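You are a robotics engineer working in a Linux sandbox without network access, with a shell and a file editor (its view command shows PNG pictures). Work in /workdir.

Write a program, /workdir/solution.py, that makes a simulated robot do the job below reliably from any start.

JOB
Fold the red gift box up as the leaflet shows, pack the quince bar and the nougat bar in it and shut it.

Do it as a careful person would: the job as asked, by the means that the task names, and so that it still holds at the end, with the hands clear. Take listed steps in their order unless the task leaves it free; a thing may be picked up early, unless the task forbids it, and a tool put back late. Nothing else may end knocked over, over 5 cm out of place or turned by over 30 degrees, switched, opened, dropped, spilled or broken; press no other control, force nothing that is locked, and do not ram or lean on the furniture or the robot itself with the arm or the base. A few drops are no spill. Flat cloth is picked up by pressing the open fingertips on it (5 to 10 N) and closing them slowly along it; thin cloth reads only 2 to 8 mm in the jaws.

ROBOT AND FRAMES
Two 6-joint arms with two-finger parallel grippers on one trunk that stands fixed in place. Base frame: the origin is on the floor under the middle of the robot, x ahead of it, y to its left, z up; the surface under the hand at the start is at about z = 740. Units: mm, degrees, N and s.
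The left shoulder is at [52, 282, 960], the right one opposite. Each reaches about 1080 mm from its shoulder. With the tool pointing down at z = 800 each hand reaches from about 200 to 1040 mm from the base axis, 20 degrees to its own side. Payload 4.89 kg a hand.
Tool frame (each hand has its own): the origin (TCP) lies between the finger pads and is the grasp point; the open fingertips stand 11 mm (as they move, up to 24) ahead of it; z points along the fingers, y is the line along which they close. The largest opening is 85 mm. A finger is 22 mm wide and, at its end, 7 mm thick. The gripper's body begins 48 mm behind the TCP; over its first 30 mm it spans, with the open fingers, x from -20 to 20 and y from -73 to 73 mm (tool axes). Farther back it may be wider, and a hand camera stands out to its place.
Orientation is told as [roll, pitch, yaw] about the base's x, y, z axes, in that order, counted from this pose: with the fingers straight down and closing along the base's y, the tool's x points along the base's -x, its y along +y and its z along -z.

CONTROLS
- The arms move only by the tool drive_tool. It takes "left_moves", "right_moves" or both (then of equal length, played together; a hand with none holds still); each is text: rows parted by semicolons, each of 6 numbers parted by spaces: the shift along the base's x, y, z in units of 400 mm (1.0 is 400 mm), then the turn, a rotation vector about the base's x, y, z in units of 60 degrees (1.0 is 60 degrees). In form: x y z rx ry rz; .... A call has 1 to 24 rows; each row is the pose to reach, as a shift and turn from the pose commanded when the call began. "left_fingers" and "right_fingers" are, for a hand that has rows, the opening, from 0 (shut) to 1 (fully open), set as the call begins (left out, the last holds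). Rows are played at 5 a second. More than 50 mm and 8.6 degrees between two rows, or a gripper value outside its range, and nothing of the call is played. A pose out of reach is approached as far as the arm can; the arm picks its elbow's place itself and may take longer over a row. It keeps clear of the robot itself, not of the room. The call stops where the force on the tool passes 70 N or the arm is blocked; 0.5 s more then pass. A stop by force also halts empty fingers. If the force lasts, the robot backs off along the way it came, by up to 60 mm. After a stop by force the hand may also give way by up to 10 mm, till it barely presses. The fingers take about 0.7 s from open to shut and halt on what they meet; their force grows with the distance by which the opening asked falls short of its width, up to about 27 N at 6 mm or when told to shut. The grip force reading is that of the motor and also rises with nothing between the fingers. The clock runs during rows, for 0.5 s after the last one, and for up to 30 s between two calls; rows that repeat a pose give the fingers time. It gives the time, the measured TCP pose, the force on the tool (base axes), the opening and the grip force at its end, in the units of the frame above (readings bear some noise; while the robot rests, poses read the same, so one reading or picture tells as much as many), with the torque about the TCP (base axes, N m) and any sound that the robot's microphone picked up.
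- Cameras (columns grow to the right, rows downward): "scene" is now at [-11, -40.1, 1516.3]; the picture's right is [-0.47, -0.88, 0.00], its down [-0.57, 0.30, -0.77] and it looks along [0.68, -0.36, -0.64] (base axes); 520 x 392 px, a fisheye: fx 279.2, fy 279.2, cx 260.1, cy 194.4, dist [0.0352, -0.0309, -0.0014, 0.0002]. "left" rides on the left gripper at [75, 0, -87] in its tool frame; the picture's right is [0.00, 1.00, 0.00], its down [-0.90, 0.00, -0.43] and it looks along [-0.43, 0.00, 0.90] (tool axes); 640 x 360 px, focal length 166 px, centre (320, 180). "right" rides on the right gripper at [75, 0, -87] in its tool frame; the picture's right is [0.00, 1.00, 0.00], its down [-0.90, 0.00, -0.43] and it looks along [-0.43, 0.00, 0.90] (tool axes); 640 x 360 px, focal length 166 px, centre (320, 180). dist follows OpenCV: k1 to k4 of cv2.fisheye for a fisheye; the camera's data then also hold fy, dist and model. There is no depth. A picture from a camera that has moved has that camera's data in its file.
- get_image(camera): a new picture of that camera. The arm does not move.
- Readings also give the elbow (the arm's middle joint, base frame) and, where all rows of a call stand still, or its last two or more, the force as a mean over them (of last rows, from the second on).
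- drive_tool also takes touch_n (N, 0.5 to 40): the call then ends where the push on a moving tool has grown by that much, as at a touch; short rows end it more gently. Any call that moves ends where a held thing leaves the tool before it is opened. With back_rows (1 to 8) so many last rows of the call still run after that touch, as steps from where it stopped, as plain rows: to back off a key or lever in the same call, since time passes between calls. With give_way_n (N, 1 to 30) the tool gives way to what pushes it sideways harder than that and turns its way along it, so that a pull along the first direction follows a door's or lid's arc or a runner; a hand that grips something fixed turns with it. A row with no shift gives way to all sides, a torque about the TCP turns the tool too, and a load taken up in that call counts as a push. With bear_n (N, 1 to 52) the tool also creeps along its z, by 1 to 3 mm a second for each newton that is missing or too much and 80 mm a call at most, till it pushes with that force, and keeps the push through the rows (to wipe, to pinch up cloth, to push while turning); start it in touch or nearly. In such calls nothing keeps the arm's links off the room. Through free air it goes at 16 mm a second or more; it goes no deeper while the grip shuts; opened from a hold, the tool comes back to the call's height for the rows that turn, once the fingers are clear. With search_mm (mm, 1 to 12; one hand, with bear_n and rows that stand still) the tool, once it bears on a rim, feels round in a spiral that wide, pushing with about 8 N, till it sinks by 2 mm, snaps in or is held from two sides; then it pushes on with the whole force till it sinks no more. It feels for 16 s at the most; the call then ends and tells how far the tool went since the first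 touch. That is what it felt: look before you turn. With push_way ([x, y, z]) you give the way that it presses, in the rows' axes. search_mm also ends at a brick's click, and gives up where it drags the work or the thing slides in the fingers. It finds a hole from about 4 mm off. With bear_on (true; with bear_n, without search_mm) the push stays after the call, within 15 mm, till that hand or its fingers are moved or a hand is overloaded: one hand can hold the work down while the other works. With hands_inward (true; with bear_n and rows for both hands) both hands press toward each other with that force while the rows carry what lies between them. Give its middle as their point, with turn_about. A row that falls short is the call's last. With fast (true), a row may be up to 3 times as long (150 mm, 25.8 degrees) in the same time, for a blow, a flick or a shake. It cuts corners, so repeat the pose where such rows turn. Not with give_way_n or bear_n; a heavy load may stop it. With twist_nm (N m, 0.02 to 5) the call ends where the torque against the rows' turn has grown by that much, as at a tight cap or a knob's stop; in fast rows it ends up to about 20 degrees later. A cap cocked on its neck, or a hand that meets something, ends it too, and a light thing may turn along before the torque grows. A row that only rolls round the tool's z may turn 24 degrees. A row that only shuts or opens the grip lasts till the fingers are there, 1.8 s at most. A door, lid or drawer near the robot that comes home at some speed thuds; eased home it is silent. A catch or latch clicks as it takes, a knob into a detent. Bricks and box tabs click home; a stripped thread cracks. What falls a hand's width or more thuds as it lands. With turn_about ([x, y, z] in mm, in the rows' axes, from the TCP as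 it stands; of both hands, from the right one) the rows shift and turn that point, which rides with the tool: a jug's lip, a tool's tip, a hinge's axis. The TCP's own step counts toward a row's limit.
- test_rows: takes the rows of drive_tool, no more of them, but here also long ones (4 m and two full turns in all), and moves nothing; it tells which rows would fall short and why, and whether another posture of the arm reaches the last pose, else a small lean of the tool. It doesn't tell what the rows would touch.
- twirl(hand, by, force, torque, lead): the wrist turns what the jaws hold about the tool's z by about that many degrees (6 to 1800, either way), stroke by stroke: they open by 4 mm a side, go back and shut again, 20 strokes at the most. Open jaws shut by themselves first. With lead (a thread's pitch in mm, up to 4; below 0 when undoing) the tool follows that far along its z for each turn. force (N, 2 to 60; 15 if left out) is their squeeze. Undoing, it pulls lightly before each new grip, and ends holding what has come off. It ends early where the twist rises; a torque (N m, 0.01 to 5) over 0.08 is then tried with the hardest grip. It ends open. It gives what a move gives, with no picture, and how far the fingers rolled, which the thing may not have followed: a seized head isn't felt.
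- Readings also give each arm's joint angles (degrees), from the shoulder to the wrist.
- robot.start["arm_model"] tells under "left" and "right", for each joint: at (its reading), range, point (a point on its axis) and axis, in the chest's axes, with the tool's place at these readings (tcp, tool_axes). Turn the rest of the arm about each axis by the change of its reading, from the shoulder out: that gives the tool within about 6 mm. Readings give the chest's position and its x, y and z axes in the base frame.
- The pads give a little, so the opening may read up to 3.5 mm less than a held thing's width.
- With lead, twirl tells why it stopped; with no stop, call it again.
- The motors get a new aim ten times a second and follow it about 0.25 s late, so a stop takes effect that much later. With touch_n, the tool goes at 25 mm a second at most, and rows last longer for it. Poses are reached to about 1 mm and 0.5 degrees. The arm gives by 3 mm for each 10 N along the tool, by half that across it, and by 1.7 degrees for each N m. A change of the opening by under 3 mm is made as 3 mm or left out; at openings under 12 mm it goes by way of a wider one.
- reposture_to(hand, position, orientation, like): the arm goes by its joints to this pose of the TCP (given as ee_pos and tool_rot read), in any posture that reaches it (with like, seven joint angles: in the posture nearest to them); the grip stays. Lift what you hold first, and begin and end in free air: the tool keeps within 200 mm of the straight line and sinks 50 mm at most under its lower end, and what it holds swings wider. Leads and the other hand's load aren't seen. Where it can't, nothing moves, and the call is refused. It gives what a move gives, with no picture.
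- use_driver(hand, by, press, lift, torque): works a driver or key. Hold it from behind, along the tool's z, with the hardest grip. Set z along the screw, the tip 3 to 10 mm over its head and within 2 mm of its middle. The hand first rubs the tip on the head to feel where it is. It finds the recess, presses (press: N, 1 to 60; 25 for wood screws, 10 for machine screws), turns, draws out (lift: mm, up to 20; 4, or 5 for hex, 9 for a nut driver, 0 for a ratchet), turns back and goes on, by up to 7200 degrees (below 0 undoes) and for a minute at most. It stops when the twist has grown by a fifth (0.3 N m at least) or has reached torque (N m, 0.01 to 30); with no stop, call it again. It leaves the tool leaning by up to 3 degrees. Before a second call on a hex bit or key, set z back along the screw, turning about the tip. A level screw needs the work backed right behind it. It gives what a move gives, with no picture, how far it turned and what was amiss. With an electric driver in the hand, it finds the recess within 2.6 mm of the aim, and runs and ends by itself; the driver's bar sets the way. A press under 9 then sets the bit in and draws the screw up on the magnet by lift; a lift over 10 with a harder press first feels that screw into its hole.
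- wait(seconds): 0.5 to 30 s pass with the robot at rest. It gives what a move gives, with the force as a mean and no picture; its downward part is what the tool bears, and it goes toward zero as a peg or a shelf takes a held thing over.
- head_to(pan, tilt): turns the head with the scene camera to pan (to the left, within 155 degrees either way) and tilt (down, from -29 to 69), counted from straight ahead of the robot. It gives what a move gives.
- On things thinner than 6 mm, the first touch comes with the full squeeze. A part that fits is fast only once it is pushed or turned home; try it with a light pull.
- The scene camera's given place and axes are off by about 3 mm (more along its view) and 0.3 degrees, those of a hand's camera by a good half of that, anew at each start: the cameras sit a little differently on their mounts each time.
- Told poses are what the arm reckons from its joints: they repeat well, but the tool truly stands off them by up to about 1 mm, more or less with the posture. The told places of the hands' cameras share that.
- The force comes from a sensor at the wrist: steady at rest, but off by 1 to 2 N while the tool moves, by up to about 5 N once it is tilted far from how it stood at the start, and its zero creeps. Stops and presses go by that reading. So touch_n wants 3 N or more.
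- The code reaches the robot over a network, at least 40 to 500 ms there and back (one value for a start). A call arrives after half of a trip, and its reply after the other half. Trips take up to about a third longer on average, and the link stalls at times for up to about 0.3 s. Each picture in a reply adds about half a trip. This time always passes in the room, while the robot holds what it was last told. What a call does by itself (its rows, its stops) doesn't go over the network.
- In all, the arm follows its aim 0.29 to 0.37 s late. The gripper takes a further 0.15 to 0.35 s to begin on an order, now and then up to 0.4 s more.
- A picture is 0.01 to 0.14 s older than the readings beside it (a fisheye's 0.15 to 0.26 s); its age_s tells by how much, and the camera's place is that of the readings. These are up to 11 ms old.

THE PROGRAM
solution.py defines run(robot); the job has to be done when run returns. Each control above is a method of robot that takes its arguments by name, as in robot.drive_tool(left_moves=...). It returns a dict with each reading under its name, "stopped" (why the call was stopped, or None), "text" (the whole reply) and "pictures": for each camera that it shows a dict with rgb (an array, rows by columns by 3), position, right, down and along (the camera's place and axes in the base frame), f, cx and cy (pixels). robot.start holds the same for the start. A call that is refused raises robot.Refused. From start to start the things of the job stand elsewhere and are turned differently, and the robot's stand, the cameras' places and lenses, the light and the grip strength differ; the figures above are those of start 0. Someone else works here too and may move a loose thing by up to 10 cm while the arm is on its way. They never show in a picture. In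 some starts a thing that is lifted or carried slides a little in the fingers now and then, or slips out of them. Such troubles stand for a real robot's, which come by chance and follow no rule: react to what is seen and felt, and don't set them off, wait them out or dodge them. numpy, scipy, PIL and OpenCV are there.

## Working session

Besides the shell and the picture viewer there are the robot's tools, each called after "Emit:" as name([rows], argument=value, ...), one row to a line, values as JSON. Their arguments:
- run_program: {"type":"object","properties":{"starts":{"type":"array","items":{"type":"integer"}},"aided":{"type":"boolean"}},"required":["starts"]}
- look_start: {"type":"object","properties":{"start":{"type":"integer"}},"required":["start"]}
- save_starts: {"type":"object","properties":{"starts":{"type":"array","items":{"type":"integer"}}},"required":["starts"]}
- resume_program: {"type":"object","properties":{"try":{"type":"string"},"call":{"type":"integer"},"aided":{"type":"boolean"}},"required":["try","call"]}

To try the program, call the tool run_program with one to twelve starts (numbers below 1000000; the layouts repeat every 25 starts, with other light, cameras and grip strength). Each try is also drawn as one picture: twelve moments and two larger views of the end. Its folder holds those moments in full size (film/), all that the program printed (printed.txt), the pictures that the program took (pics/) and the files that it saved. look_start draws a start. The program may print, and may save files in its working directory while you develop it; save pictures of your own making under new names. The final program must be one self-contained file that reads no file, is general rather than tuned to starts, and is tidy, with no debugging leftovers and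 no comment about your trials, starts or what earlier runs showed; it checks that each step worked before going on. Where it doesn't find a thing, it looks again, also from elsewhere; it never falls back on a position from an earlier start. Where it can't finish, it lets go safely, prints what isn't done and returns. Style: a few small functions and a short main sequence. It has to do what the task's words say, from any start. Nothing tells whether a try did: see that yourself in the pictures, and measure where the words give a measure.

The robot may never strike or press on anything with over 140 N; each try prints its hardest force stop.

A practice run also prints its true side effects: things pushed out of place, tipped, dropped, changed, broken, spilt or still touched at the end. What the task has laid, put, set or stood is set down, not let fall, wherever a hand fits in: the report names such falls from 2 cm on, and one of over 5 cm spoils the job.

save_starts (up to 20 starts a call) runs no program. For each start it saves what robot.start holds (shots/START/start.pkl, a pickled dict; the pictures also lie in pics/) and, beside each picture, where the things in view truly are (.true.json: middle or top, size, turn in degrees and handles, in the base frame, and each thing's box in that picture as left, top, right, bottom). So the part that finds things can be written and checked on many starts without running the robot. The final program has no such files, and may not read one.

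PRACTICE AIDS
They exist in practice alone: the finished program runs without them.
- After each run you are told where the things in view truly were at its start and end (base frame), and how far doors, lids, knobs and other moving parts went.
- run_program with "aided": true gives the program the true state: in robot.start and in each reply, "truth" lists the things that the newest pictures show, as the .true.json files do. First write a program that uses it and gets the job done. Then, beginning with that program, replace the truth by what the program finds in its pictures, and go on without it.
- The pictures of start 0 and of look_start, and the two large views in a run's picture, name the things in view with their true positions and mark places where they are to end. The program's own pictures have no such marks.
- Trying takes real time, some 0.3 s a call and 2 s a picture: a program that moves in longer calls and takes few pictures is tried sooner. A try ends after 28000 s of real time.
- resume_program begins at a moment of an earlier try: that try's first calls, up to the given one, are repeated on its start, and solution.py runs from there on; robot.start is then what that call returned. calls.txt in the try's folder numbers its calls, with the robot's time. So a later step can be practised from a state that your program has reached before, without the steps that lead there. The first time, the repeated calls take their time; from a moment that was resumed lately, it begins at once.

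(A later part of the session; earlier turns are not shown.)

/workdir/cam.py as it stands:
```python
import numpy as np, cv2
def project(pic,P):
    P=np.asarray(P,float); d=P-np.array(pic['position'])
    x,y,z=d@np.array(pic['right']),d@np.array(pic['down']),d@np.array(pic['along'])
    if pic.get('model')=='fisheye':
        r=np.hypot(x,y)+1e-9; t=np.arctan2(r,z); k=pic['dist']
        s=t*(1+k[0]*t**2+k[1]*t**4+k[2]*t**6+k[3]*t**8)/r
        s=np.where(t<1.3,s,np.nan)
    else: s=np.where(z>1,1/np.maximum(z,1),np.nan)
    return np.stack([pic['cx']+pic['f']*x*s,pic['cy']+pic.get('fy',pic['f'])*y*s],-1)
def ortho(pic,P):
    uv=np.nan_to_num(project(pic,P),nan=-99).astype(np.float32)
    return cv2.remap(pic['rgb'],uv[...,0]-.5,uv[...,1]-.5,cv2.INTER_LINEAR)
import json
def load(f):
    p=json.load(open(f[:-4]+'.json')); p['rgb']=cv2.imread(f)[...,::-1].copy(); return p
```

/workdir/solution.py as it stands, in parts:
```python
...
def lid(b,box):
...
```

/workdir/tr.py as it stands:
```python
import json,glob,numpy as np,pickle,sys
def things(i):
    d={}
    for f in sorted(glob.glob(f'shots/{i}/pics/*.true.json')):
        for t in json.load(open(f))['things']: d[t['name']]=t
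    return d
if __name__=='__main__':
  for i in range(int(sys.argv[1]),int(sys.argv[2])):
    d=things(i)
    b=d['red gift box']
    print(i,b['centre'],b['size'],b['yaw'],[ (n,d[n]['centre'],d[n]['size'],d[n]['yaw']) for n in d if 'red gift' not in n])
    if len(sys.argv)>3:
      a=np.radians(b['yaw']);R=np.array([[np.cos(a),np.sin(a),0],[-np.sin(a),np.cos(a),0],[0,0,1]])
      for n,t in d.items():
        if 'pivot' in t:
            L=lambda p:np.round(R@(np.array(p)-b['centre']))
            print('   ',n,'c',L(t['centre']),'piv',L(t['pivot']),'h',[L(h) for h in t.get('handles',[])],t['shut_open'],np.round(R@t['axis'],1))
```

```bash
cd /workdir && nproc && free -g && python3 -c "
from tr import *
import pickle
for i in range(25):
    T=things(i)
    print(i, ' | '.join('%s %s %s'%(n[:6],[round(x) for x in T[n]['centre'][:2]],round(T[n].get('yaw',0))) for n in T if 'centre' in T[n] and 'axis' not in T[n]))
s=pickle.load(open('shots/2/start.pkl','rb'))
print(s.keys()); print({k:(v if k!='rgb' else v.shape) for k,v in s['pictures']['scene'].items()})
"; ls runs | tail -3; cat shots/2/pics/*scene*.true.json | head -c 2500
```

```text
2
               total        used        free      shared  buff/cache   available
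Mem:               3           0           3           0           0           3
Swap:              0           0           0
0 red gi [759, 97] -157 | quince [460, -170] -148 | nougat [501, -243] -155 | sweets [480, -206] -151
1 red gi [731, 124] -25 | quince [484, -177] -124 | nougat [551, -228] -131
2 red gi [707, 56] -102 | quince [464, -151] 179 | nougat [458, -235] 172 | sweets [461, -193] 176
3 red gi [691, 93] -160 | quince [472, -175] 49 | nougat [412, -116] 42 | gift b [973, -290] -147 | sweets [442, -146] 46
4 red gi [801, 239] -172 | quince [627, -59] 77 | nougat [546, -36] 70 | sweets [587, -48] 74
5 red gi [775, 216] -46 | quince [749, -221] -17 | nougat [778, -142] -24 | sweets [763, -181] -20
6 red gi [681, -30] -64 | quince [499, -326] -95 | nougat [582, -338] -102 | sweets [540, -332] -98
7 red gi [769, 100] -149 | quince [694, -275] 41 | nougat [642, -209] 34 | sweets [668, -242] 38
8 red gi [692, 79] -53 | quince [536, -91] 37 | nougat [489, -21] 30 | sweets [512, -56] 34
9 red gi [820, 145] -12 | quince [545, -23] 114 | nougat [467, -53] 107 | sweets [506, -38] 111
10 red gi [775, -39] -139 | quince [548, -236] -137 | nougat [602, -301] -144 | sweets [575, -268] -140
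11 red gi [703, 223] -128 | quince [506, -113] 9 | nougat [497, -29] 2 | sweets [502, -71] 6
12 red gi [773, 22] -134 | quince [522, -166] -153 | nougat [557, -243] -160 | sweets [540, -205] -156
13 red gi [764, 14] -177 | quince [430, -203] -65 | nougat [508, -171] -72 | sweets [469, -187] -68
14 red gi [780, 149] 63 | quince [588, -152] 147 | nougat [540, -221] 140 | sweets [564, -187] 144
15 red gi [726, 197] -105 | quince [381, -170] -64 | nougat [458, -137] -71 | gift b [982, -239] -152 | sweets [420, -153] -67
16 red gi [664, 102] -21 | quince [422, -160] -39 | nougat [478, -97] -46
17 red gi [747, 171] -156 | quince [420, -60] -80 | nougat [503, -49] -87 | sweets [462, -54] -83
18 red gi [803, 122] -137 | quince [624, -208] 7 | nougat [618, -125] 0 | sweets [621, -167] 4
19 red gi [722, 109] 150 | quince [466, -120] 126 | nougat [396, -165] 119 | sweets [431, -143] 123
20 red gi [724, 121] -117 | quince [501, -83] 121 | nougat [427, -122] 114 | sweets [464, -102] 118
21 red gi [698, 91] -123 | quince [487, -228] -34 | nougat [538, -161] -41 | sweets [512, -195] -37
22 red gi [790, 65] -139 | quince [448, -116] -90 | nougat [532, -120] -97 | sweets [490, -118] -93
23 red gi [743, 113] -158 | quince [492, -221] -13 | nougat [515, -141] -20 | sweets [504, -181] -16
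24 red gi [778, 44] -23 | quince [587, -235] -21 | nougat [621, -158] -28 | sweets [604, -196] -24
dict_keys(['stopped', 'text', 'time', 'left_ee_pos', 'left_tool_rot', 'left_ft_force', 'left_moment', 'left_gripper_width', 'left_finger_force', 'left_joint angles', 'left_elbow', 'right_ee_pos', 'right_tool_rot', 'right_ft_force', 'right_moment', 'right_gripper_width', 'right_finger_force', 'right_joint angles', 'right_elbow', 'chest position', 'chest axes', 'head pan, tilt', 'pictures', 'arm_model'])
{'position': array([   3.2,   13.5, 1530.6]), 'right': array([ 0.1503, -0.9886,  0.    ]), 'down': array([-0.5041, -0.0766, -0.8602]), 'along': array([ 0.8505,  0.1293, -0.5099]), 'f': 279.2, 'cx': 260.1, 'cy': 194.4, 'fy': 279.2, 'dist': array([ 0.0352, -0.0309, -0.0014,  0.0002]), 'model': 'fisheye', 'age_s': 0.194, 'rgb': (392, 520, 3)}
025_start2
026_start2
027_start2
{"time_s": 0.0, "things": [{"name": "red gift box", "centre": [707.0, 56.0, 741.0], "size": [181.0, 112.0, 2.0], "yaw": -102.0, "tilt": 0, "foot_top_z": [740.0, 742.0], "box": [250, 265, 305, 299]}, {"name": "quince bar", "centre": [464.0, -151.0, 757.0], "size": [95.0, 40.0, 18.0], "yaw": 179.0, "tilt": 0, "foot_top_z": [748.0, 766.0], "box": [327, 325, 346, 356]}, {"name": "red gift box inside", "top": [711.0, 55.0, 742.0], "size": [142.0, 86.0], "yaw": -102.0}, {"name": "nougat bar", "centre": [458.0, -235.0, 756.0], "size": [90.0, 36.0, 17.0], "yaw": 172.0, "tilt": 0, "foot_top_z": [748.0, 765.0], "box": [354, 328, 371, 358]}, {"name": "red gift box left front ear", "centre": [649.0, 184.0, 741.0], "handles": [[657.0, 202.0, 741.0]], "moves": "turns", "axis": [0.98, -0.22, 0.0], "pivot": [642.0, 161.0, 741.0], "now": -0.0, "shut_open": [90.0, 0.0], "box": [233, 283, 250, 297]}, {"name": "red gift box left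 wall top", "centre": [740.0, 206.0, 741.0], "moves": "turns", "axis": [0.98, -0.22, 0.0], "pivot": [740.0, 203.0, 741.0], "now": 0.0, "shut_open": [90.0, 0.0]}, {"name": "red gift box left inner wall", "centre": [747.0, 237.0, 741.0], "handles": [[752.0, 258.0, 741.0]], "moves": "turns", "axis": [0.98, -0.22, 0.0], "pivot": [741.0, 208.0, 741.0], "now": 0.0, "shut_open": [90.0, 0.0], "box": [220, 259, 245, 281]}, {"name": "red gift box left outer wall", "centre": [734.0, 174.0, 741.0], "moves": "turns", "axis": [0.98, -0.22, 0.0], "pivot": [727.0, 144.0, 741.0], "now": -0.0, "shut_open": [90.0, 0.0], "box": [234, 261, 260, 286]}, {"name": "red gift box front wall", "centre": [624.0, 74.0, 741.0], "moves": "turns", "axis": [0.22, 0.98, 0.0], "pivot": [653.0, 68.0, 741.0], "now": 0.0, "shut_open": [90.0, 0.0], "box": [243, 285, 296, 311]}, {"name": "sweets board", "centre": [461.0, -193.0, 744.0], "size": [140.0, 180.0, 8.0], "yaw": 176.0, "tilt": 0, "foot_top_z": [740.0, 748.0], "box": [317, 317, 384, 372]}, {"name": "red gift box left back ear", "centre": [814.0, 148.0, 741.0], "handles": [[815.0, 168.0, 741.0]], "moves": "turns", "axis": [0.98, -0.22, 0.0], "pivot": [811.0, 124.0, 741.0], "now": 0.0, "shut_open": [90.0, 0.0], "box": [250, 255, 265, 265]}, {"name": "red gift box right front ear", "centre": [601.0, -36.0, 741.0], "handles": [[600.0, -56.0, 741.0]], "moves": "turns", "axis": [-0.98, 0.22, 0.0], "pivot": [604.0, -12.0, 741.0], "now": -0.0, "shut_open": [90.0, 0.0], "box": [292, 298, 310, 313]}, {"name": "red gift box right inner wall", "
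```

View /workdir/start0/pics/000_scene.png

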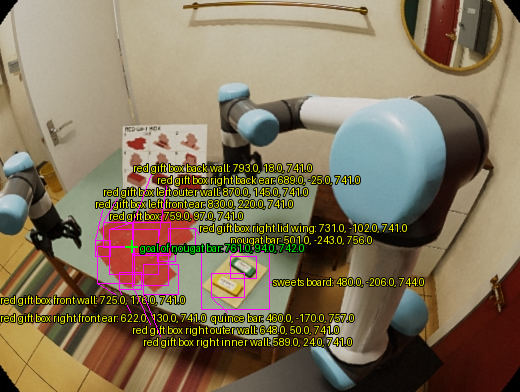

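```bash
cd /workdir && cat o3.py o4.py o5.py; python3 o4.py; ls v | head -30
```

```text
from cam import *; import sys
def unproject(pic,uv,z):
    x=(uv[:,0]-pic['cx'])/pic['f']; y=(uv[:,1]-pic['cy'])/pic.get('fy',pic['f'])
    if pic.get('model')=='fisheye':
        x,y=cv2.fisheye.undistortPoints(np.stack([x,y],-1)[None],np.eye(3),np.array(pic['dist']))[0].T
    d=np.outer(x,pic['right'])+np.outer(y,pic['down'])+pic['along']
    t=(z-pic['position'][2])/d[:,2]
    return (pic['position']+d*t[:,None])[t>0]
def edge(pic):
    im=cv2.GaussianBlur(pic['rgb'],(0,0),.8).astype(float); r,g,b=im.transpose(2,0,1)
    m=((g>r*1.0)&(b>.7*g)&(g>50)).astype(np.uint8)
    m=cv2.morphologyEx(m,cv2.MORPH_OPEN,np.ones((3,3)))
    n,l,st,_=cv2.connectedComponentsWithStats(m); k=1+st[1:,4].argmax()
    c=max(cv2.findContours((l==k).astype(np.uint8),cv2.RETR_EXTERNAL,cv2.CHAIN_APPROX_NONE)[0],key=len)[:,0]+.5
    P=unproject(pic,c,740)[:,:2]; P=P[np.hypot(*(P-[600,200]).T)<400]
    best=(0,)
    for a in np.arange(-70,20,.5):
        n=np.array([np.cos(np.radians(a)),np.sin(np.radians(a))]); d=P@n
        h,e=np.histogram(d,np.arange(100,700,2)); h=np.convolve(h,[1,1,1],'same')
        if h.max()>best[0]: best=(h.max(),a,e[h.argmax()]+1,n)
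    Q=P[abs(P@best[3]-best[2])<5]; vx,vy,x,y=cv2.fitLine(Q.astype(np.float32),cv2.DIST_HUBER,0,.01,.01)[:,0]
    n=np.array([vy,-vx]); n*=np.sign(n@best[3])
    return len(Q),round(float(np.degrees(np.arctan2(n[1],n[0]))),1),round(float(n@([650,150]-np.array([x,y]))),1)
if __name__=='__main__':
  for f in ['runs/020_start2/pics/000_scene.png','runs/020_start27/pics/000_scene.png','runs/020_start2/pics/000_left.png','runs/020_start27/pics/000_left.png']: print(edge(load(f)))
  print([edge(load(f'shots/{i}/pics/000_scene.png'))[1:] for i in range(25)])
from cam import *; from tr import things
T=[]
xs=np.arange(1250,250,-4.); ys=np.arange(600,-600,-4.)
P=np.stack(list(np.meshgrid(xs,ys,indexing='ij'))+[np.full((len(xs),len(ys)),740.)],-1)
for i in range(25):
    im=ortho(load(f'shots/{i}/pics/000_scene.png'),P)[...,::-1].copy()
    px=lambda x,y:(int((600-y)/4),int((1250-x)/4))
    cv2.circle(im,px(60,-420),230,(255,0,0),1); cv2.circle(im,px(645,153),3,(0,255,255),-1)
    cv2.putText(im,str(i),(3,14),0,.5,(255,255,0),2); T.append(im)
cv2.imwrite('v/a.png',np.vstack([np.hstack(T[i:i+5]) for i in range(0,25,5)]))
from cam import *; from tr import things
from lib1 import rv,Z,V
import glob
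S={}
def samp(name,cam,pic,t,pts,z):
    P=np.c_[np.array(pts,float),np.zeros(len(pts))]@rv(Z,t['yaw']).T+V(*t['centre'][:2],z)
    uv=project(pic,P); h,w=pic['rgb'].shape[:2]
    ok=(uv[:,0]>0)&(uv[:,0]<w)&(uv[:,1]>0)&(uv[:,1]<h)
    if ok.sum():
        c=np.median(ortho(pic,P[ok][None])[0],0)
        if c.max()>45: S.setdefault((name,cam),[]).append(c)
for i in range(25):
    T=things(i)
    for c in('scene','left','right'):
        pic=load(f'shots/{i}/pics/000_{c}.png'); k='scene' if c=='scene' else 'hand'
        samp('blank',k,pic,T['red gift box'],[(0,0),(50,50),(-50,50),(0,150),(120,0),(-120,0)],742)
        samp('table',k,pic,T['red gift box'],[(190,150),(-190,150),(200,100),(-200,100),(150,250)],740)
        for n,z in(('quince bar',766),('nougat bar',765)): samp(n,k,pic,T[n],[(39,0),(-39,0),(39,8),(-39,-8)],z); samp('label',k,pic,T[n],[(0,7),(10,-7),(-10,7)],z)
        if 'sweets board' in T: samp('board',k,pic,T['sweets board'],[(0,0),(40,0),(-40,0),(0,80),(0,-80)],748)
for k in sorted(S):
    a=np.array(S[k]); q=lambda v:np.round(np.percentile(v,[3,50,97]),2)
    print(k,len(a),'r',q(a[:,0]),'g/r',q(a[:,1]/a[:,0]),'b/r',q(a[:,2]/a[:,0]))
a.png
all_left.png
all_right.png
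all_scene.png
b.png
```

View /workdir/v/a.png

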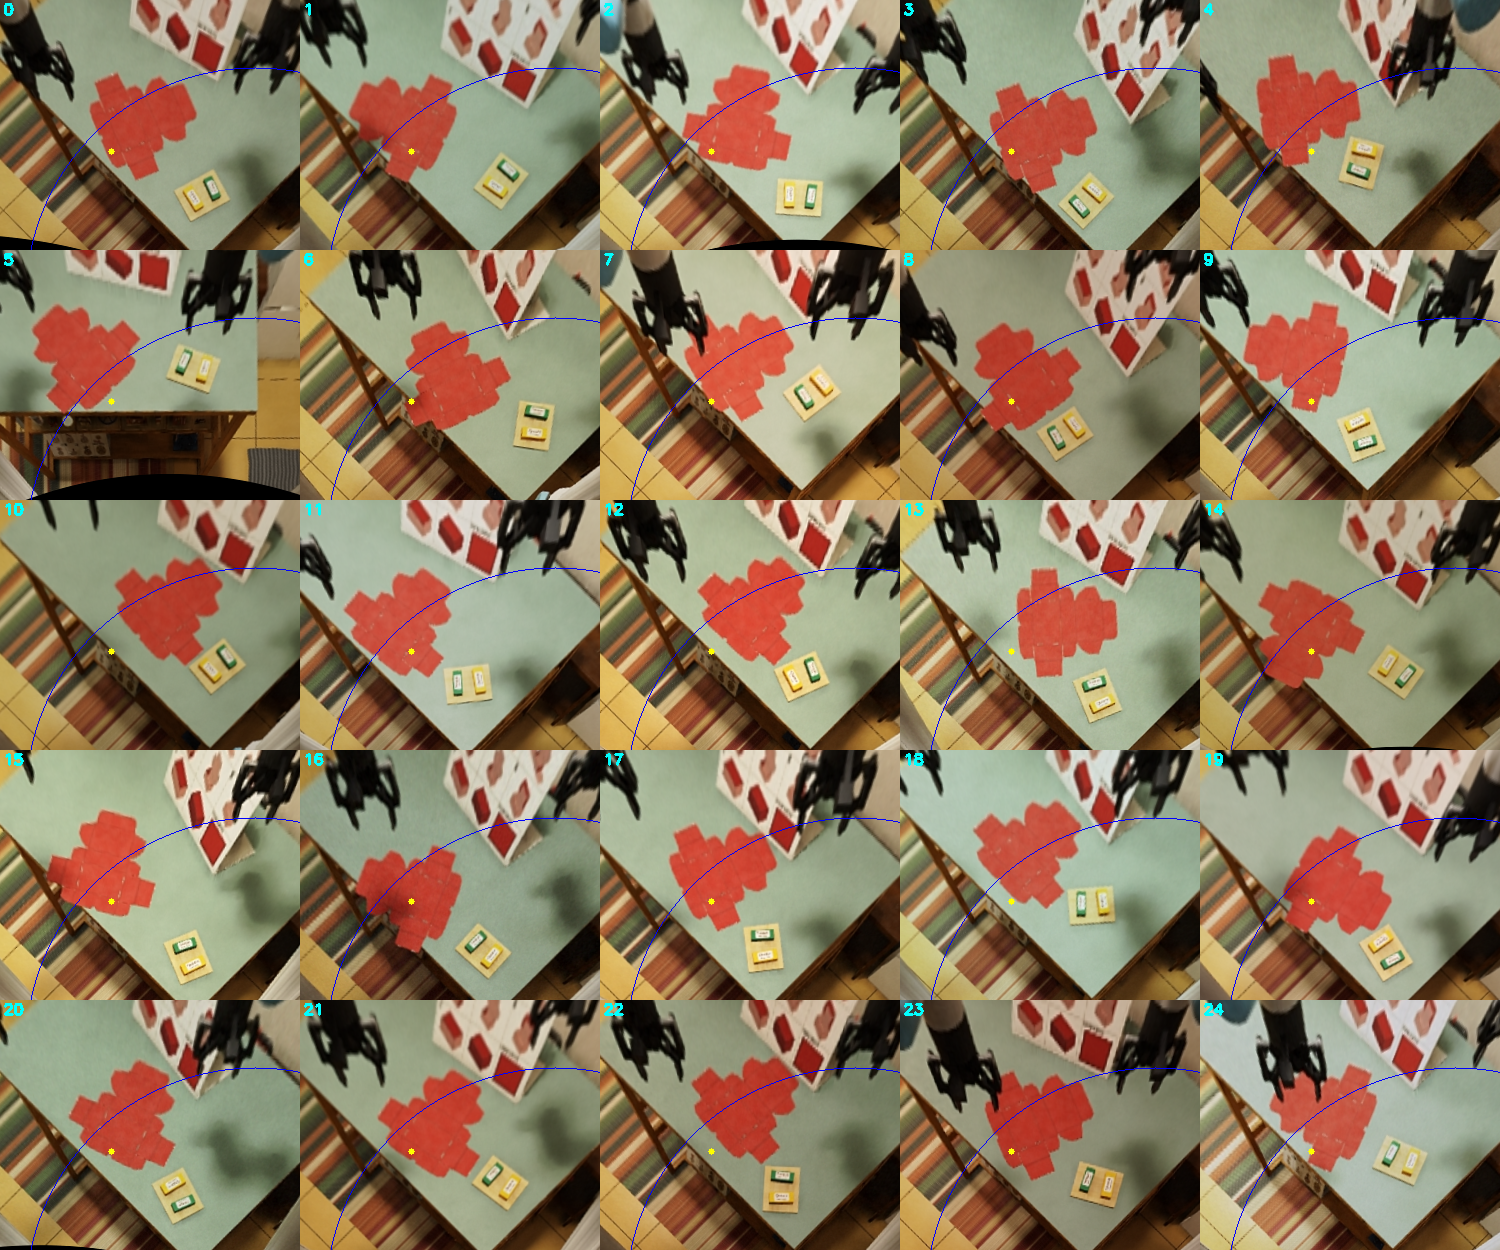

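```bash
cd /workdir && ls runs/027_start2 runs/027_start2/pics | head -30; ls runs/021_start2/pics | wc -l; cat runs/021_start2/printed.txt | cut -c1-220; python3 -c "
from tr import *
print({(things(i)['red gift box']['centre'][2],tuple(things(i)['red gift box']['size']),tuple(things(i)['quince bar']['size']),tuple(things(i)['nougat bar']['size']),things(i)['quince bar']['centre'][2]) for i in range(25)})
import pickle
for i in range(0,25,3):
    s=pickle.load(open(f'shots/{i}/start.pkl','rb')); print(s['left_ee_pos'],s['right_ee_pos'],s['chest position'],s['head pan, tilt'])
"; grep -il "moved\|someone" runs/*/*.txt | head
```

```text
runs/027_start2:
calls.txt
film
film.png
pics
printed.txt
solution.py

runs/027_start2/pics:
192_scene.json
192_scene.png
193_right.json
193_right.png
200_scene.json
200_scene.png
202_scene.json
202_scene.png
203_left.json
203_left.png
207_scene.json
207_scene.png
208_left.json
208_left.png
211_scene.json
211_scene.png
212_left.json
212_left.png
214_scene.json
214_scene.png
215_left.json
44
start t0 [707.0, 56.0, 741.0] -102.0 0  F [0. 0. 0.] [0. 0. 0.]
[-0.5  0.5  3.4] [-0.9  0.   3.1]
stroke t11 [650.0, 141.0, 741.0] -133.0 0  F [ 2.1 -0.3  4.8] [ 2.8 -2.9  8. ]
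1 [119.7 123.1  25.7]
-1 [-121.1  122.4   24.8]
caged t13 [650.0, 141.0, 741.0] -133.0 0  F [-0.1 -0.3 -0.3] [ 0.1 -0.1 -0.8]
rocked t24 [636.0, 155.0, 778.0] -134.0 43 bw=-1 fw=-5 F [-2.2  1.9  0.7] [ 0.9 -1.9  1.8]
behind t27 [636.0, 155.0, 777.0] -134.0 42 bw=-1 fw=-5 F [-1.1  2.4  0.3] [ 0.9 -2.5  1.8]
down t31 [645.0, 147.0, 741.0] -134.0 0 bw=59 fw=-6 rlw=1 F [ 2.3 -0.7 10.3] [ 2.1 -3.1  1.8]
100 t33 [645.0, 147.0, 741.0] -134.0 0 bw=85 fw=-6 rlw=1 F [ 1.1 -0.1 10.6] [ 2.7 -3.4  2.7]
   >> 37.5 stopped in row 4 (left hand): the held thing left the tool; the commanded pose is now the measured one
strip t42 [645.0, 150.0, 741.0] -134.0 0 bw=39 rlw=2 F [-6.8 -0.9 21.2] [ 1.1 -2.5  1.5]
   >> 45.7 the right forearm leant on something, up to 12 N
after hold t61 [645.0, 150.0, 741.0] -134.0 0 bw=131 lwt=1 l=1 rlw=1 F [-5.5 -0.9 20.4] [ 1.8 -2.6  3.2]
   >> 66.0 the right forearm leant on something, up to 14 N
released t66 [645.0, 150.0, 741.0] -134.0 0 bw=73 lwt=1 rlw=1 F [-6.  -0.8 21.1] [ 1.  -1.7  1.6]
front t100 [653.0, 146.0, 741.0] -137.0 0 bw=72 fw=149 lfe=-18 lwt=1 l=1 rfe=-18 rlw=1 rwt=1 F [-3.2  6.3  3.8] [-0.4 -2.5 22.1]
released t103 [653.0, 146.0, 741.0] -137.0 0 bw=72 fw=89 lfe=-7 l=1 rfe=-7 rlw=1 rwt=1 F [-0.6  1.   0.3] [ 0.4 -3.1 21.7]
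{(741.0, (181.0, 112.0, 2.0), (95.0, 40.0, 18.0), (90.0, 36.0, 17.0), 757.0)}
[599.7, 252.5, 991.3] [596.6, -288.3, 1014.8] [-0.0, 0.2, 959.9] [-28.1, 40.0]
[568.1, 250.5, 1041.8] [666.8, -283.4, 1037.6] [0.1, 0.1, 960.0] [-11.4, 45.2]
[627.3, 134.8, 1016.4] [578.8, -487.3, 1019.5] [0.3, 0.0, 960.0] [-8.9, 57.5]
[633.1, 321.8, 1003.3] [572.3, -231.0, 1011.1] [0.1, -0.0, 959.9] [-2.7, 47.9]
[585.6, 207.8, 1032.2] [569.5, -334.8, 1007.6] [-0.2, 0.0, 959.9] [-14.7, 51.2]
[687.3, 332.0, 1041.0] [676.2, -288.6, 974.1] [-0.1, -0.2, 959.9] [-9.8, 61.6]
[708.2, 323.9, 1010.3] [602.1, -221.2, 1046.9] [0.1, 0.1, 960.2] [-15.1, 47.7]
[568.3, 221.1, 1035.9] [711.8, -263.0, 998.9] [-0.1, -0.0, 960.1] [3.0, 50.9]
[542.4, 140.6, 1018.9] [603.9, -341.7, 1039.6] [-0.1, 0.1, 959.9] [22.2, 57.5]
runs/011_start2/printed.txt
runs/022_start2/printed.txt
runs/023_start2/printed.txt
```

```bash
cd /workdir && cat runs/027_start2/printed.txt | cut -c1-200 | tail -42; cat runs/027_start2/calls.txt | tail -3 | cut -c1-200; head -5 runs/004*/printed.txt | cut -c1-250
```

```text
gripped 40.0 23.1
carried 40.0 [-0.2  0.1 -1.3]
down [-2.  -1.4  7.1]
packed t247 [649.0, 69.0, 741.0] -98.0 0 bw=86 liw=96 llw=5 lwt=83 l=1 riw=96 rwt=83 tf=-0 F [-0.4  0.4 -0.3] [-0.4 -0.2 -0.6]
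[('quince bar', array([-27.6,   2.2,  11. ]), 172.0), ('nougat bar', array([ 328.8, -147.7,   16. ]), 172.0)]
tuck held t267 [650.0, 69.0, 741.0] -98.0 0 liw=96 llw=5 l=1 riw=96 rwt=84 tf=-0 F [-1.7  1.8 -2. ] [ 0.  -2.2  0. ]
tuck bent t272 [650.0, 69.0, 741.0] -98.0 0 liw=96 lwt=84 l=6 riw=96 rwt=84 tf=114 F [-1.9  0.7  1. ] [ 0.3 -1.1  0.3]
tuck rest t278 [650.0, 69.0, 741.0] -98.0 0 liw=96 lwt=84 l=1 riw=96 rwt=84 tf=60 F [-1.4  0.6 -1.5] [ 0.3 -0.1  0.3]
wing over t288 [650.0, 69.0, 741.0] -98.0 0 liw=96 llw=139 lwt=84 l=-0 riw=95 rwt=84 tf=60 F [-1.6  2.2 -0.6] [ 0.6 -1.3  0.2]
wing pinched 6.4 t290 [649.0, 69.0, 741.0] -98.0 0 liw=96 llw=172 lwt=84 l=0 riw=95 rwt=84 tf=60 F [-0.5  2.3 -1.4] [-0.1 -1.3  0.6]
wing rest t295 [650.0, 69.0, 741.0] -98.0 0 bw=84 liw=96 llw=93 lwt=84 l=0 riw=95 rwt=84 tf=60 F [-1.2  1.  -1.3] [ 0.6 -0.4  0.2]
wing over t309 [651.0, 69.0, 741.0] -98.0 0 liw=96 llw=93 lwt=84 l=0 riw=95 rlw=137 rwt=84 tf=60 F [-0.2  1.9 -0.1] [ 0.5 -2.6  1.4]
wing pinched 6.8 t312 [650.0, 69.0, 741.0] -98.0 0 liw=96 llw=93 lwt=84 l=0 riw=95 rlw=172 rwt=84 tf=60 F [-2.8  2.8 -0.5] [ 2.7 -3.6  1.9]
wing rest t316 [651.0, 69.0, 741.0] -98.0 0 bw=86 liw=96 llw=93 lwt=84 l=-1 riw=95 rlw=94 rwt=84 F [-0.9  1.2 -0.4] [ 0.6 -1.3  1. ]
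press [-2.7  0.5 13.2]
   !! ik 1 -12.916141394835677 [ -0.3  27.5   0.   49.   35.7 -76.7] [ 22.4  68.4 105.  149.9  79.4 -61.5]
   >> 327.1 right hand out of reach, approached as far as the arm can: row 11 (row 11: joint 3 at its end (1 is at the shoulder); short by 6.0 mm and 2.0 degrees)
lid 34 t329 [651.0, 69.0, 741.0] -98.0 0 fw=87 llw=93 lwt=87 l=32 riw=95 rlw=94 rwt=84 tf=60 F [-0.8  1.7 12.8] [ 1.9 -0.3  0. ]
   >> 332.7 stopped in row 2 (right hand): the held thing left the tool; the commanded pose is now the measured one
squeezed t333 [645.0, 69.0, 741.0] -100.0 0 fw=87 llw=93 lwt=87 l=34 riw=95 rlw=94 rwt=84 tf=70 F [-0.3  1.5  0.5] [0.9 0.6 0.6]
squeezed t336 [644.0, 68.0, 741.0] -100.0 0 fw=87 llw=93 lwt=87 l=41 riw=95 rlw=94 rwt=84 tf=91 F [-0.8  1.2  0.5] [0.4 0.7 1.2]
squeezed t338 [649.0, 68.0, 741.0] -98.0 0 fw=86 llw=93 lwt=87 l=46 riw=95 rlw=94 rwt=84 tf=102 F [-1.   1.1  0.6] [-0.9 -0.4  1.4]
squeezed t340 [650.0, 68.0, 741.0] -98.0 0 fw=86 llw=93 lwt=87 l=50 riw=95 rlw=94 rwt=84 tf=117 F [0.  1.  0.3] [-1.1 -0.7  1.7]
entered t343 [651.0, 67.0, 741.0] -97.0 0 fw=86 llw=93 lwt=87 l=67 riw=95 rlw=94 rwt=84 tf=116 F [-0.5  1.1  0.3] [-0.4 -2.2  1.1]
turned t347 [648.0, 67.0, 741.0] -98.0 0 fw=84 llw=93 lwt=87 l=73 riw=95 rlw=94 rwt=84 tf=98 F [-1.4  0.4 -0.7] [ 0.3 -0.4  1.3]
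lid 85 t349 [648.0, 67.0, 741.0] -98.0 0 fw=84 llw=93 lwt=87 l=85 riw=95 rlw=94 rwt=84 tf=93 F [-0.9  0.7 -0.4] [ 0.3 -0.2  0.6]
lid 90 t351 [648.0, 67.0, 741.0] -98.0 0 fw=84 llw=93 lwt=87 l=90 riw=95 rlw=94 rwt=84 tf=89 F [-1.1  0.8 -0.5] [0.6 0.3 0.1]
lid 94 t353 [648.0, 67.0, 741.0] -98.0 0 fw=84 llw=93 lwt=87 l=91 riw=95 rlw=94 rwt=84 tf=89 F [-1.2  0.7 -0.4] [ 1.8 -0.5  6.7]
let go t356 [648.0, 67.0, 741.0] -98.0 0 fw=84 llw=93 lwt=87 l=91 riw=95 rlw=94 rwt=84 tf=89 F [-1.2  0.8 -0.4] [ 0.9  0.5 -0.3]
end t364 [648.0, 67.0, 741.0] -98.0 0 fw=84 llw=93 lwt=87 l=91 riw=95 rlw=94 rwt=84 tf=89 F [-0.7  1.  -1.4] [ 0.9  0.3 -0.3]
250 364.4 s get_image
251 364.7 s get_image
252 365.0 s get_image
[{'name': 'red gift box', 'centre': [691.0, 93.0, 741.0], 'size': [181.0, 112.0, 2.0], 'yaw': -160.0, 'tilt': 0, 'foot_top_z': [740.0, 742.0]}, {'name': 'quince bar', 'centre': [472.0, -175.0, 757.0], 'size': [95.0, 40.0, 18.0], 'yaw': 49.0, 'tilt': 
time: 3.0
left_ee_pos: [568.0, 250.4, 1041.8]
left_tool_rot: [0.0, 0.0, 0.0]
left_ft_force: [0.8, -0.4, 0.9]
```

```bash
mkdir -p /workdir/src && cd /workdir
cat > src/a_base.py <<'E'
"""Fold the flat gift box, pack the two bars in it and shut it.

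Poses are 4x4 matrices. The box frame lies on the table under the middle of the box's base, with x along
the box and y towards the lid. Flaps that lie flat cannot be picked up, so the blank is first slid to the
table's edge, where the fingers get under it. Every crease is bent well past square because it springs back.
"""
from collections import namedtuple
from itertools import product

import cv2
import numpy as np
from scipy import ndimage
from scipy.spatial.transform import Rotation

RIGHT, LEFT = 1, -1
HANDS = {RIGHT: 'right', LEFT: 'left'}
X, Y, Z = np.eye(3)
TABLE = 740.0
CARD = 1.8


class Trouble(Exception):
    """A step could not be done."""


# ---------------------------------------------------------------- geometry

def vec(*values):
    return np.array(values, float)


def sin(degrees):
    return np.sin(np.radians(degrees))


def cos(degrees):
    return np.cos(np.radians(degrees))


def unit(v):
    return v / np.linalg.norm(v, axis=-1, keepdims=True)


def wrap(degrees, period=360):
    return (degrees + period / 2) % period - period / 2


def turn(axis, degrees):
    return Rotation.from_rotvec(np.multiply.outer(np.radians(degrees), axis)).as_matrix()


def pose(axes, origin):
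    matrix = np.zeros(np.shape(axes)[:-2] + (4, 4))
    matrix[..., :3, :3], matrix[..., :3, 3], matrix[..., 3, 3] = axes, origin, 1
    return matrix


def hinge(point, axis, degrees):
    axes = turn(axis, degrees)
    return pose(axes, point - axes @ point)


def frame(place):
    """The frame of a thing that stands on the table at (x, y, yaw); takes arrays of places too."""
    place = np.asarray(place, float)
    axes = turn(Z, place[..., 2].ravel()).reshape(place.shape[:-1] + (3, 3))
    return pose(axes, place * (1, 1, 0) + TABLE * Z)


def apply(matrix, points):
    return points @ matrix[..., :3, :3].swapaxes(-1, -2) + matrix[..., None, :3, 3]


def raised(matrix, height):
    return pose(np.eye(3), height * Z) @ matrix


def grid(*ranges):
    return np.stack(np.meshgrid(*ranges, indexing='ij'), -1).reshape(-1, len(ranges))


def both_ways(span, step):
    count = int(span / step + .5)
    return step * np.arange(-count, count + 1)


# ---------------------------------------------------------------- the blank

def mirrored(corners, x=1, y=1):
    return np.array(corners, float) * (x, y)


def rectangle(x0, x1, y0, y1):
    return np.array([(x0, y0), (x1, y0), (x1, y1), (x0, y1)], float)


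def blank_panels():
    """name: (parent, a point of the crease, its axis, corners in the flat blank)"""
    ear = [(88.3, 58.5), (139, 59.5), (140, 98.5), (116, 112.3), (88.3, 114)]
    wing = [(82.5, 119), (95, 121.5), (116, 139), (134.5, 165), (134.5, 202.5), (82.5, 220.5)]
    tuck = [(78.5, 225.5), (78.5, 257), (72, 273), (57, 279.5)]
    inner = [(155.5, -53.5), (215.5, -50.5), (215.5, 50.5), (155.5, 53.5)]
    panels = {'base': (None, None, None, rectangle(-90.5, 90.5, -56, 56)),
              'front': ('base', -56 * Y, -X, rectangle(-88.3, 88.3, -116, -56)),
              'back': ('base', 56 * Y, X, rectangle(-88.3, 88.3, 56, 116)),
              'lid': ('back', 116 * Y, X, rectangle(-82.5, 82.5, 116, 225.5)),
              'tuck': ('lid', 225.5 * Y, X, np.vstack([tuck, mirrored(tuck[::-1], -1)]))}
    for s in HANDS:
        panels['front ear', s] = ('front', s * 88.3 * X, -s * Y, mirrored(ear, s, -1))
        panels['back ear', s] = ('back', s * 88.3 * X, -s * Y, mirrored(ear, s))
        panels['wing', s] = ('lid', s * 82.5 * X, -s * Y, mirrored(wing, s))
        panels['outer', s] = ('base', s * 90.5 * X, -s * Y, mirrored(rectangle(90.5, 153, -56, 56), s))
        panels['inner', s] = (('outer', s), s * 153 * X, -s * Y, mirrored(inner, s))
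    return panels


PANELS = blank_panels()


def border(corners, height, spacing):
    """Points along a level polygon's edges, and their outward normals."""
    following = np.roll(corners, -1, axis=0)
    sense = np.sign(np.sum(corners[:, 0] * following[:, 1] - corners[:, 1] * following[:, 0]))
    points, normals = [], []
    for a, b in zip(corners, following):
        count = max(1, round(np.linalg.norm(b - a) / spacing))
        points += [(*(a + (b - a) * (i + .5) / count), height) for i in range(count)]
        normals += [sense * np.cross(unit(vec(*(b - a), 0)), Z)] * count
    return np.array(points), np.array(normals)


def folding(name, folds):
    """Takes a panel from the flat blank to where it stands with the creases at these angles."""
    parent, point, axis, _ = PANELS[name]
    if parent is None:
        return np.eye(4)
    return folding(parent, folds) @ hinge(point + Z * CARD / 2, axis, folds.get(name, 0))


def box_outline(folds, spacing=8):
    parts = []
    for name, panel in PANELS.items():
        matrix = folding(name, folds)
        points, normals = border(panel[3], CARD / 2, spacing)
        parts.append((apply(matrix, points), normals @ matrix[:3, :3].T))
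    return tuple(map(np.vstack, zip(*parts)))

E
cat > src/c_vision.py <<'E'

# ---------------------------------------------------------------- seeing

def sample(picture, image, points):
    """The image's values where these points show in the picture; NaN where they do not."""
    axes = np.array([picture['right'], picture['down'], picture['along']])
    x, y, z = np.moveaxis((points - picture['position']) @ axes.T, -1, 0)
    if picture.get('model') == 'fisheye':
        radius = np.hypot(x, y) + 1e-9
        angle = np.minimum(np.arctan2(radius, z), 1.4)
        scale = angle * np.polyval([*picture['dist'][::-1], 1], angle ** 2) / radius
    else:
        scale = 1 / np.maximum(z, 1e-3)
    row = picture['cy'] + picture.get('fy', picture['f']) * y * scale - .5
    column = picture['cx'] + picture['f'] * x * scale - .5
    return ndimage.map_coordinates(image, [row, column], order=1, cval=np.nan)


def tinted(pictures, tint):
    """Each picture with how much of a tint its pixels have; the black grippers are left unknown."""
    views = []
    for picture in pictures:
        rgb = cv2.GaussianBlur(picture['rgb'].astype(np.float32), (0, 0), .8)
        light = rgb.max(axis=2)
        image = tint(*np.moveaxis(rgb, 2, 0) / (light + 10))
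        image[light < .22 * np.percentile(light, 85)] = np.nan
        views.append((picture, image))
    return views


def red(r, g, b):
    return np.clip((r - g - np.maximum(g - b, 0)) / .4, 0, 1)


def yellow(r, g, b):
    return np.clip((np.minimum(r, g * 1.2) - b - np.abs(r * .85 - g)) / .6, 0, 1)


def green(r, g, b):
    return np.clip((g - r) / .35, 0, 1)


def pale(r, g, b):
    return np.clip((b - .3) / .4, 0, 1)


def contrast(views, outline, frames, depth):
    """For each frame, by how much the tint falls across the outline, as a mean over its points."""
    points, normals = outline
    reach = normals * depth * np.resize([1, .35, .7], len(points))[:, None]
    inside, outside = apply(frames, points - reach), apply(frames, points + reach)
    return sum(np.nan_to_num(sample(*view, inside) - sample(*view, outside)).mean(-1) for view in views)


def fit(views, outline, guess, span, swing, step):
    """The place (x, y, yaw) round the guess where the outline fits best, and its contrast there."""
    per_mm = 45 / np.linalg.norm(outline[0][:, :2], axis=1).max()
    while True:
        places = guess + grid(both_ways(span, step), both_ways(span, step), both_ways(swing, step * per_mm))
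        some = tuple(part[::4 if step > 6 else 1] for part in outline)
        scores = np.concatenate([contrast(views, some, frame(chunk), max(4, 1.3 * step))
                                 for chunk in np.array_split(places, len(places) // 2000 + 1)])
        guess = places[scores.argmax()]
        if step < .6:
            return guess, scores.max()
        span, swing, step = 1.3 * step, 1.3 * step * per_mm, step / 3

E
cat > tv1.py <<'E'
import sys,time,pickle,json,glob
exec(open('src/a_base.py').read()+open('src/c_vision.py').read())
np.set_printoptions(precision=1,suppress=True,linewidth=200)
from tr import things
def true_place(T):
    b=T['red gift box']; yaw=b['yaw']
    if 'red gift box tuck flap' in T:
        d=np.array(T['red gift box tuck flap']['centre'][:2])-b['centre'][:2]; yaw=np.degrees(np.arctan2(d[1],d[0]))-90
    return vec(*b['centre'][:2],yaw)
if __name__=='__main__':
  O=box_outline({}); print(len(O[0]))
  for i in range(25):
    s=pickle.load(open(f'shots/{i}/start.pkl','rb')); P=s['pictures']; t=true_place(things(i)); t0=time.time()
    p,q=fit(tinted([P['scene']],red),O,vec(720,80,0),260,180,16); e=p-t; e[2]=wrap(e[2]); out=[i,e,round(q,2),round(time.time()-t0,1)]
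    for cams in(['left'],['right'],['left','right']):
        p2,q=fit(tinted([P[c] for c in cams],red),O,p,15,4,4); e=p2-t; e[2]=wrap(e[2]); out+=[e,round(q,2)]
    print(*out)
E
python3 tv1.py
```

```text
650
0 [-12.9  -1.   -0.2] 0.15 7.5 [0.9 0.3 0.4] 0.18 [-0.   3.4  0. ] 0.18 [0.4 2.1 0.2] 0.33
1 [ 5.6  2.8 -0.1] 0.14 6.3 [1.1 2.8 0.3] 0.2 [-0.2 -1.2  0.3] 0.2 [0.7 1.  0.3] 0.35
2 [-2.4 -0.9 -0.6] 0.13 6.5 [ 0.7  0.9 -0.6] 0.14 [ 4.3  0.  -0.7] 0.13 [ 2.  -0.4 -0.7] 0.25
3 [ 5.9  4.8 -0.5] 0.15 6.8 [ 1.   0.3 -0.4] 0.14 [ 1.  -0.1 -0.1] 0.23 [ 1.  -0.1 -0.1] 0.37
4 [6.7 6.9 0.6] 0.14 9.0 [0.9 0.7 0.2] 0.14 [0.  5.1 0.2] 0.14 [ 0.5  3.4 -0.1] 0.26
5 [ 7.8 12.1  0.5] 0.14 6.9 [ 1.6 -1.6  0.1] 0.22 [ 1.6  7.7 -0.1] 0.11 [ 1.6 -0.7  0.1] 0.25
6 [3.4 2.7 0. ] 0.14 7.9 [1.7 1.  0.2] 0.18 [-1.9  3.6  0.1] 0.19 [-0.1  2.7  0.1] 0.33
7 [ 9.1  3.1 -0.1] 0.11 7.3 [ 2.9 -0.   0.3] 0.11 [1.1 4.9 0.2] 0.12 [1.5 3.6 0.1] 0.2
8 [ 1.3 -0.8 -0.4] 0.14 6.1 [ 4.9 -0.8 -0.3] 0.17 [ 3.6  4.6 -0.4] 0.17 [ 3.6  2.3 -0.5] 0.3
9 [ 3.1 -2.8  0.3] 0.14 6.6 [ 4.  -0.1  0.2] 0.16 [4.4 2.6 0.5] 0.11 [4.  0.8 0.3] 0.26
10 [7.2 4.6 0.3] 0.15 6.1 [-1.2  1.5 -0. ] 0.16 [-2.1  4.2 -0.1] 0.18 [-2.1  3.3 -0. ] 0.32
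11 [11.7  3.4 -0.4] 0.14 6.5 [-0.3  0.3 -0.6] 0.16 [ 1.4  0.7 -0.6] 0.17 [ 0.6  0.3 -0.6] 0.32
12 [1.5 2.3 0.1] 0.15 6.8 [-0.3 -1.7  0.1] 0.17 [-0.3  4.1 -0.1] 0.16 [-1.1  1.  -0.1] 0.27
13 [-3.1  0.2 -0.3] 0.15 6.6 [-1.8 -2.4 -0.3] 0.2 [ 2.7  0.7 -0.2] 0.16 [-0.4 -1.1 -0.3] 0.31
14 [-3.1  6.3 -0.2] 0.13 6.5 [ 2.7 -1.3 -0.1] 0.14 [ 0.4  4.  -0. ] 0.22 [ 0.4  2.7 -0.1] 0.32
15 [-1.9  3.3 -0.4] 0.13 6.5 [ 1.3 -0.3 -0. ] 0.18 [ 3.5  2.  -0.1] 0.2 [ 2.6  1.1 -0.1] 0.37
16 [-11.   -0.7  -0.2] 0.13 6.6 [-1.6 -0.2  0.1] 0.15 [ 1.5 -0.7  0.1] 0.2 [ 0.1 -0.7 -0.1] 0.33
17 [-5.7  3.2  0.3] 0.16 6.1 [-0.3  1.   0.3] 0.16 [3.2 0.1 0.2] 0.16 [1.4 0.6 0.3] 0.31
18 [ 4.7  4.8 -0.1] 0.13 6.5 [ 2.5  1.7 -0.1] 0.14 [ 2.5 -1.4 -0.3] 0.15 [ 2.5 -0.1 -0.1] 0.27
19 [ 9.3  1.8 -0.2] 0.13 6.0 [-1.4 -5.3 -0.2] 0.21 [ 0.4 -1.7 -0.1] 0.15 [-0.5 -4.9 -0.4] 0.32
20 [ 3.1 -6.6 -0.1] 0.16 6.2 [-1.3  2.3 -0.2] 0.2 [ 0.4  1.8 -0.1] 0.22 [-0.4  1.8 -0.2] 0.4
21 [ 4.2 -3.9 -0.3] 0.15 6.2 [ 0.7  1.4 -0.1] 0.19 [-1.1 -2.1 -0.3] 0.2 [ 0.2 -0.3 -0.2] 0.37
22 [-1.3 -5.1  0.2] 0.15 6.4 [ 1.  -0.7  0. ] 0.19 [2.3 2.  0.2] 0.21 [1.4 0.6 0.1] 0.38
23 [ 4.3 -1.6 -0. ] 0.13 6.3 [-1.5  0.2 -0. ] 0.18 [ 3.4 -1.1 -0.1] 0.19 [ 1.6 -0.7 -0.1] 0.33
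24 [ 1.9 -1.3  0.3] 0.11 7.1 [ 2.7 -1.8  0.2] 0.13 [-1.7 -0.4  0.5] 0.12 [ 0.1 -0.9  0.3] 0.24
```

```bash
cd /workdir && cat > tv2.py <<'E'
from tv1 import *
O=box_outline({})
D=[(pickle.load(open(f'shots/{i}/start.pkl','rb'))['pictures'],true_place(things(i))) for i in range(25)]
for d in(0,.5,1):
  for c in('scene','left','right'):
    E=[]
    for P,t in D:
        pic=dict(P[c]); pic['cx']+=d; pic['cy']+=d
        p,q=fit(tinted([pic],red),O,t,14 if c=='scene' else 6,1,2); E.append(p-t)
    print(d,c,np.mean(E,0),np.std(E,0))
E
python3 tv2.py
```

```text
0 scene [ 2.   1.5 -0.1] [5.9 4.1 0.3]
0 left [ 0.8 -0.1 -0. ] [1.8 1.7 0.3]
0 right [ 1.2  1.7 -0. ] [1.8 2.6 0.3]
0.5 scene [4.6 3.5 0. ] [6.  4.1 0.3]
0.5 left [-0.5 -1.1 -0.1] [1.8 1.7 0.3]
0.5 right [-0.1 -0.1 -0.1] [1.8 2.6 0.3]
1 scene [7.2 5.5 0.1] [6.1 4.2 0.3]
1 left [-1.8 -2.1 -0.1] [1.7 1.8 0.3]
1 right [-1.3 -1.8 -0.1] [1.8 2.5 0.3]
```

```bash
cd /workdir && cat > tv3.py <<'E'
from tv1 import *
import cam
ims=[]
for i in(0,7,16,24):
    P=pickle.load(open(f'shots/{i}/start.pkl','rb'))['pictures']; row=[]
    for c in('scene','right'):
        pic=P[c]; sl=(slice(170,392),slice(120,440)) if c=='scene' else (slice(0,222),slice(280,600))
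        f=lambda t:np.nan_to_num(tinted([pic],t)[0][1],nan=.3)[sl]*255
        row+=[pic['rgb'][sl][...,::-1],np.dstack([f(green),f(yellow),f(red)]).astype(np.uint8)]
    ims.append(np.hstack(row))
cv2.imwrite('v/a.png',np.vstack(ims))
E
python3 tv3.py
```

```text
(no output)
```

View /workdir/v/a.png

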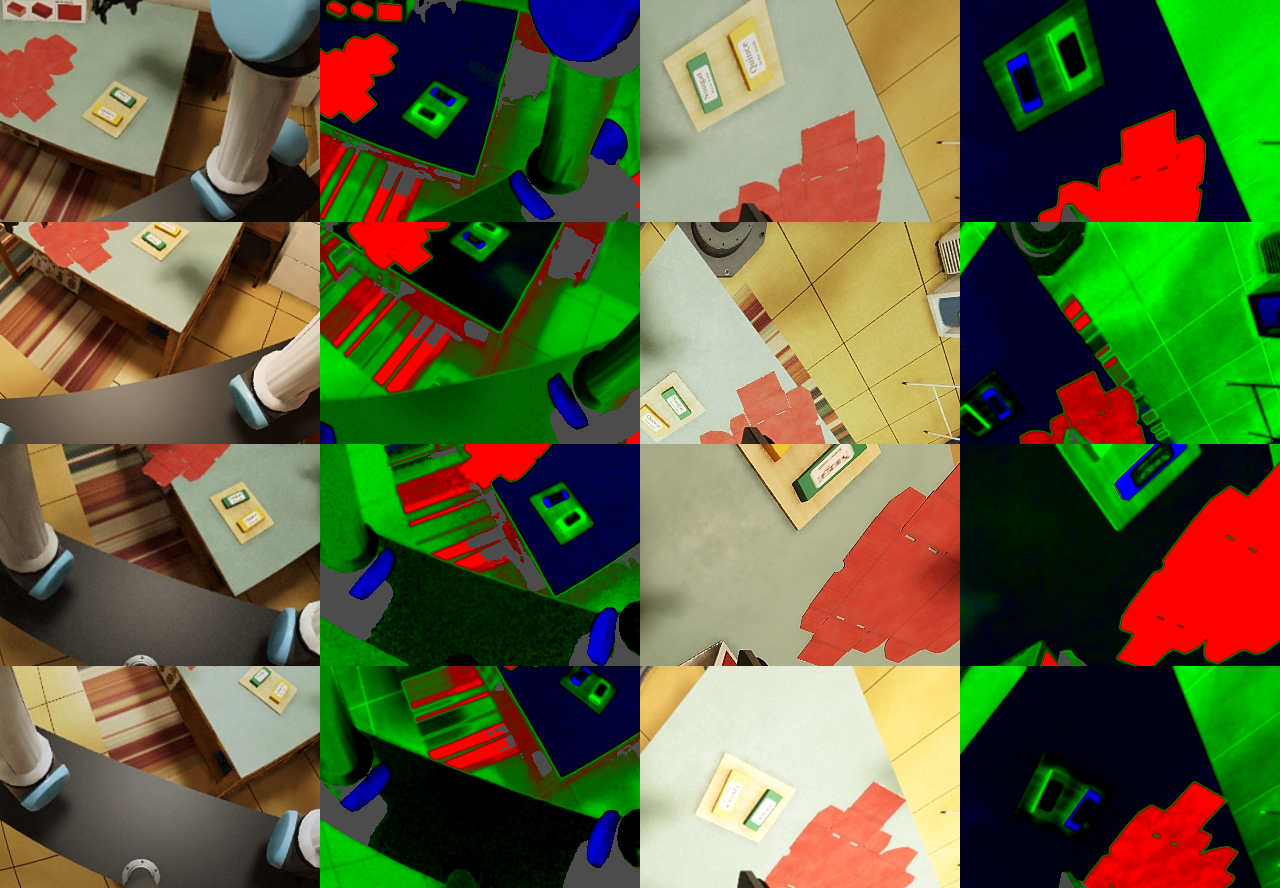

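```bash
cd /workdir && cat > tv4.py <<'E'
from tv1 import *
import cam
g=np.stack(np.meshgrid(np.arange(-60,60,.5),np.arange(-35,35,.5)),-1); rows=[]
for n,z in(('quince bar',26),('nougat bar',25)):
    ims=[]
    for i in range(25):
        t=things(i)[n]; pic=pickle.load(open(f'shots/{i}/start.pkl','rb'))['pictures']['right']
        P=apply(frame((*t['centre'][:2],t['yaw'])),np.c_[g.reshape(-1,2),np.full(g.size//2,z)]).reshape(*g.shape[:2],3)
        ims.append(cam.ortho(pic,P)[...,::-1])
    rows+=[np.hstack(ims[k:k+6]) for k in(0,6,12,18)]
cv2.imwrite('v/a.png',np.vstack(rows))
E
python3 tv4.py
```

```text
(no output)
```

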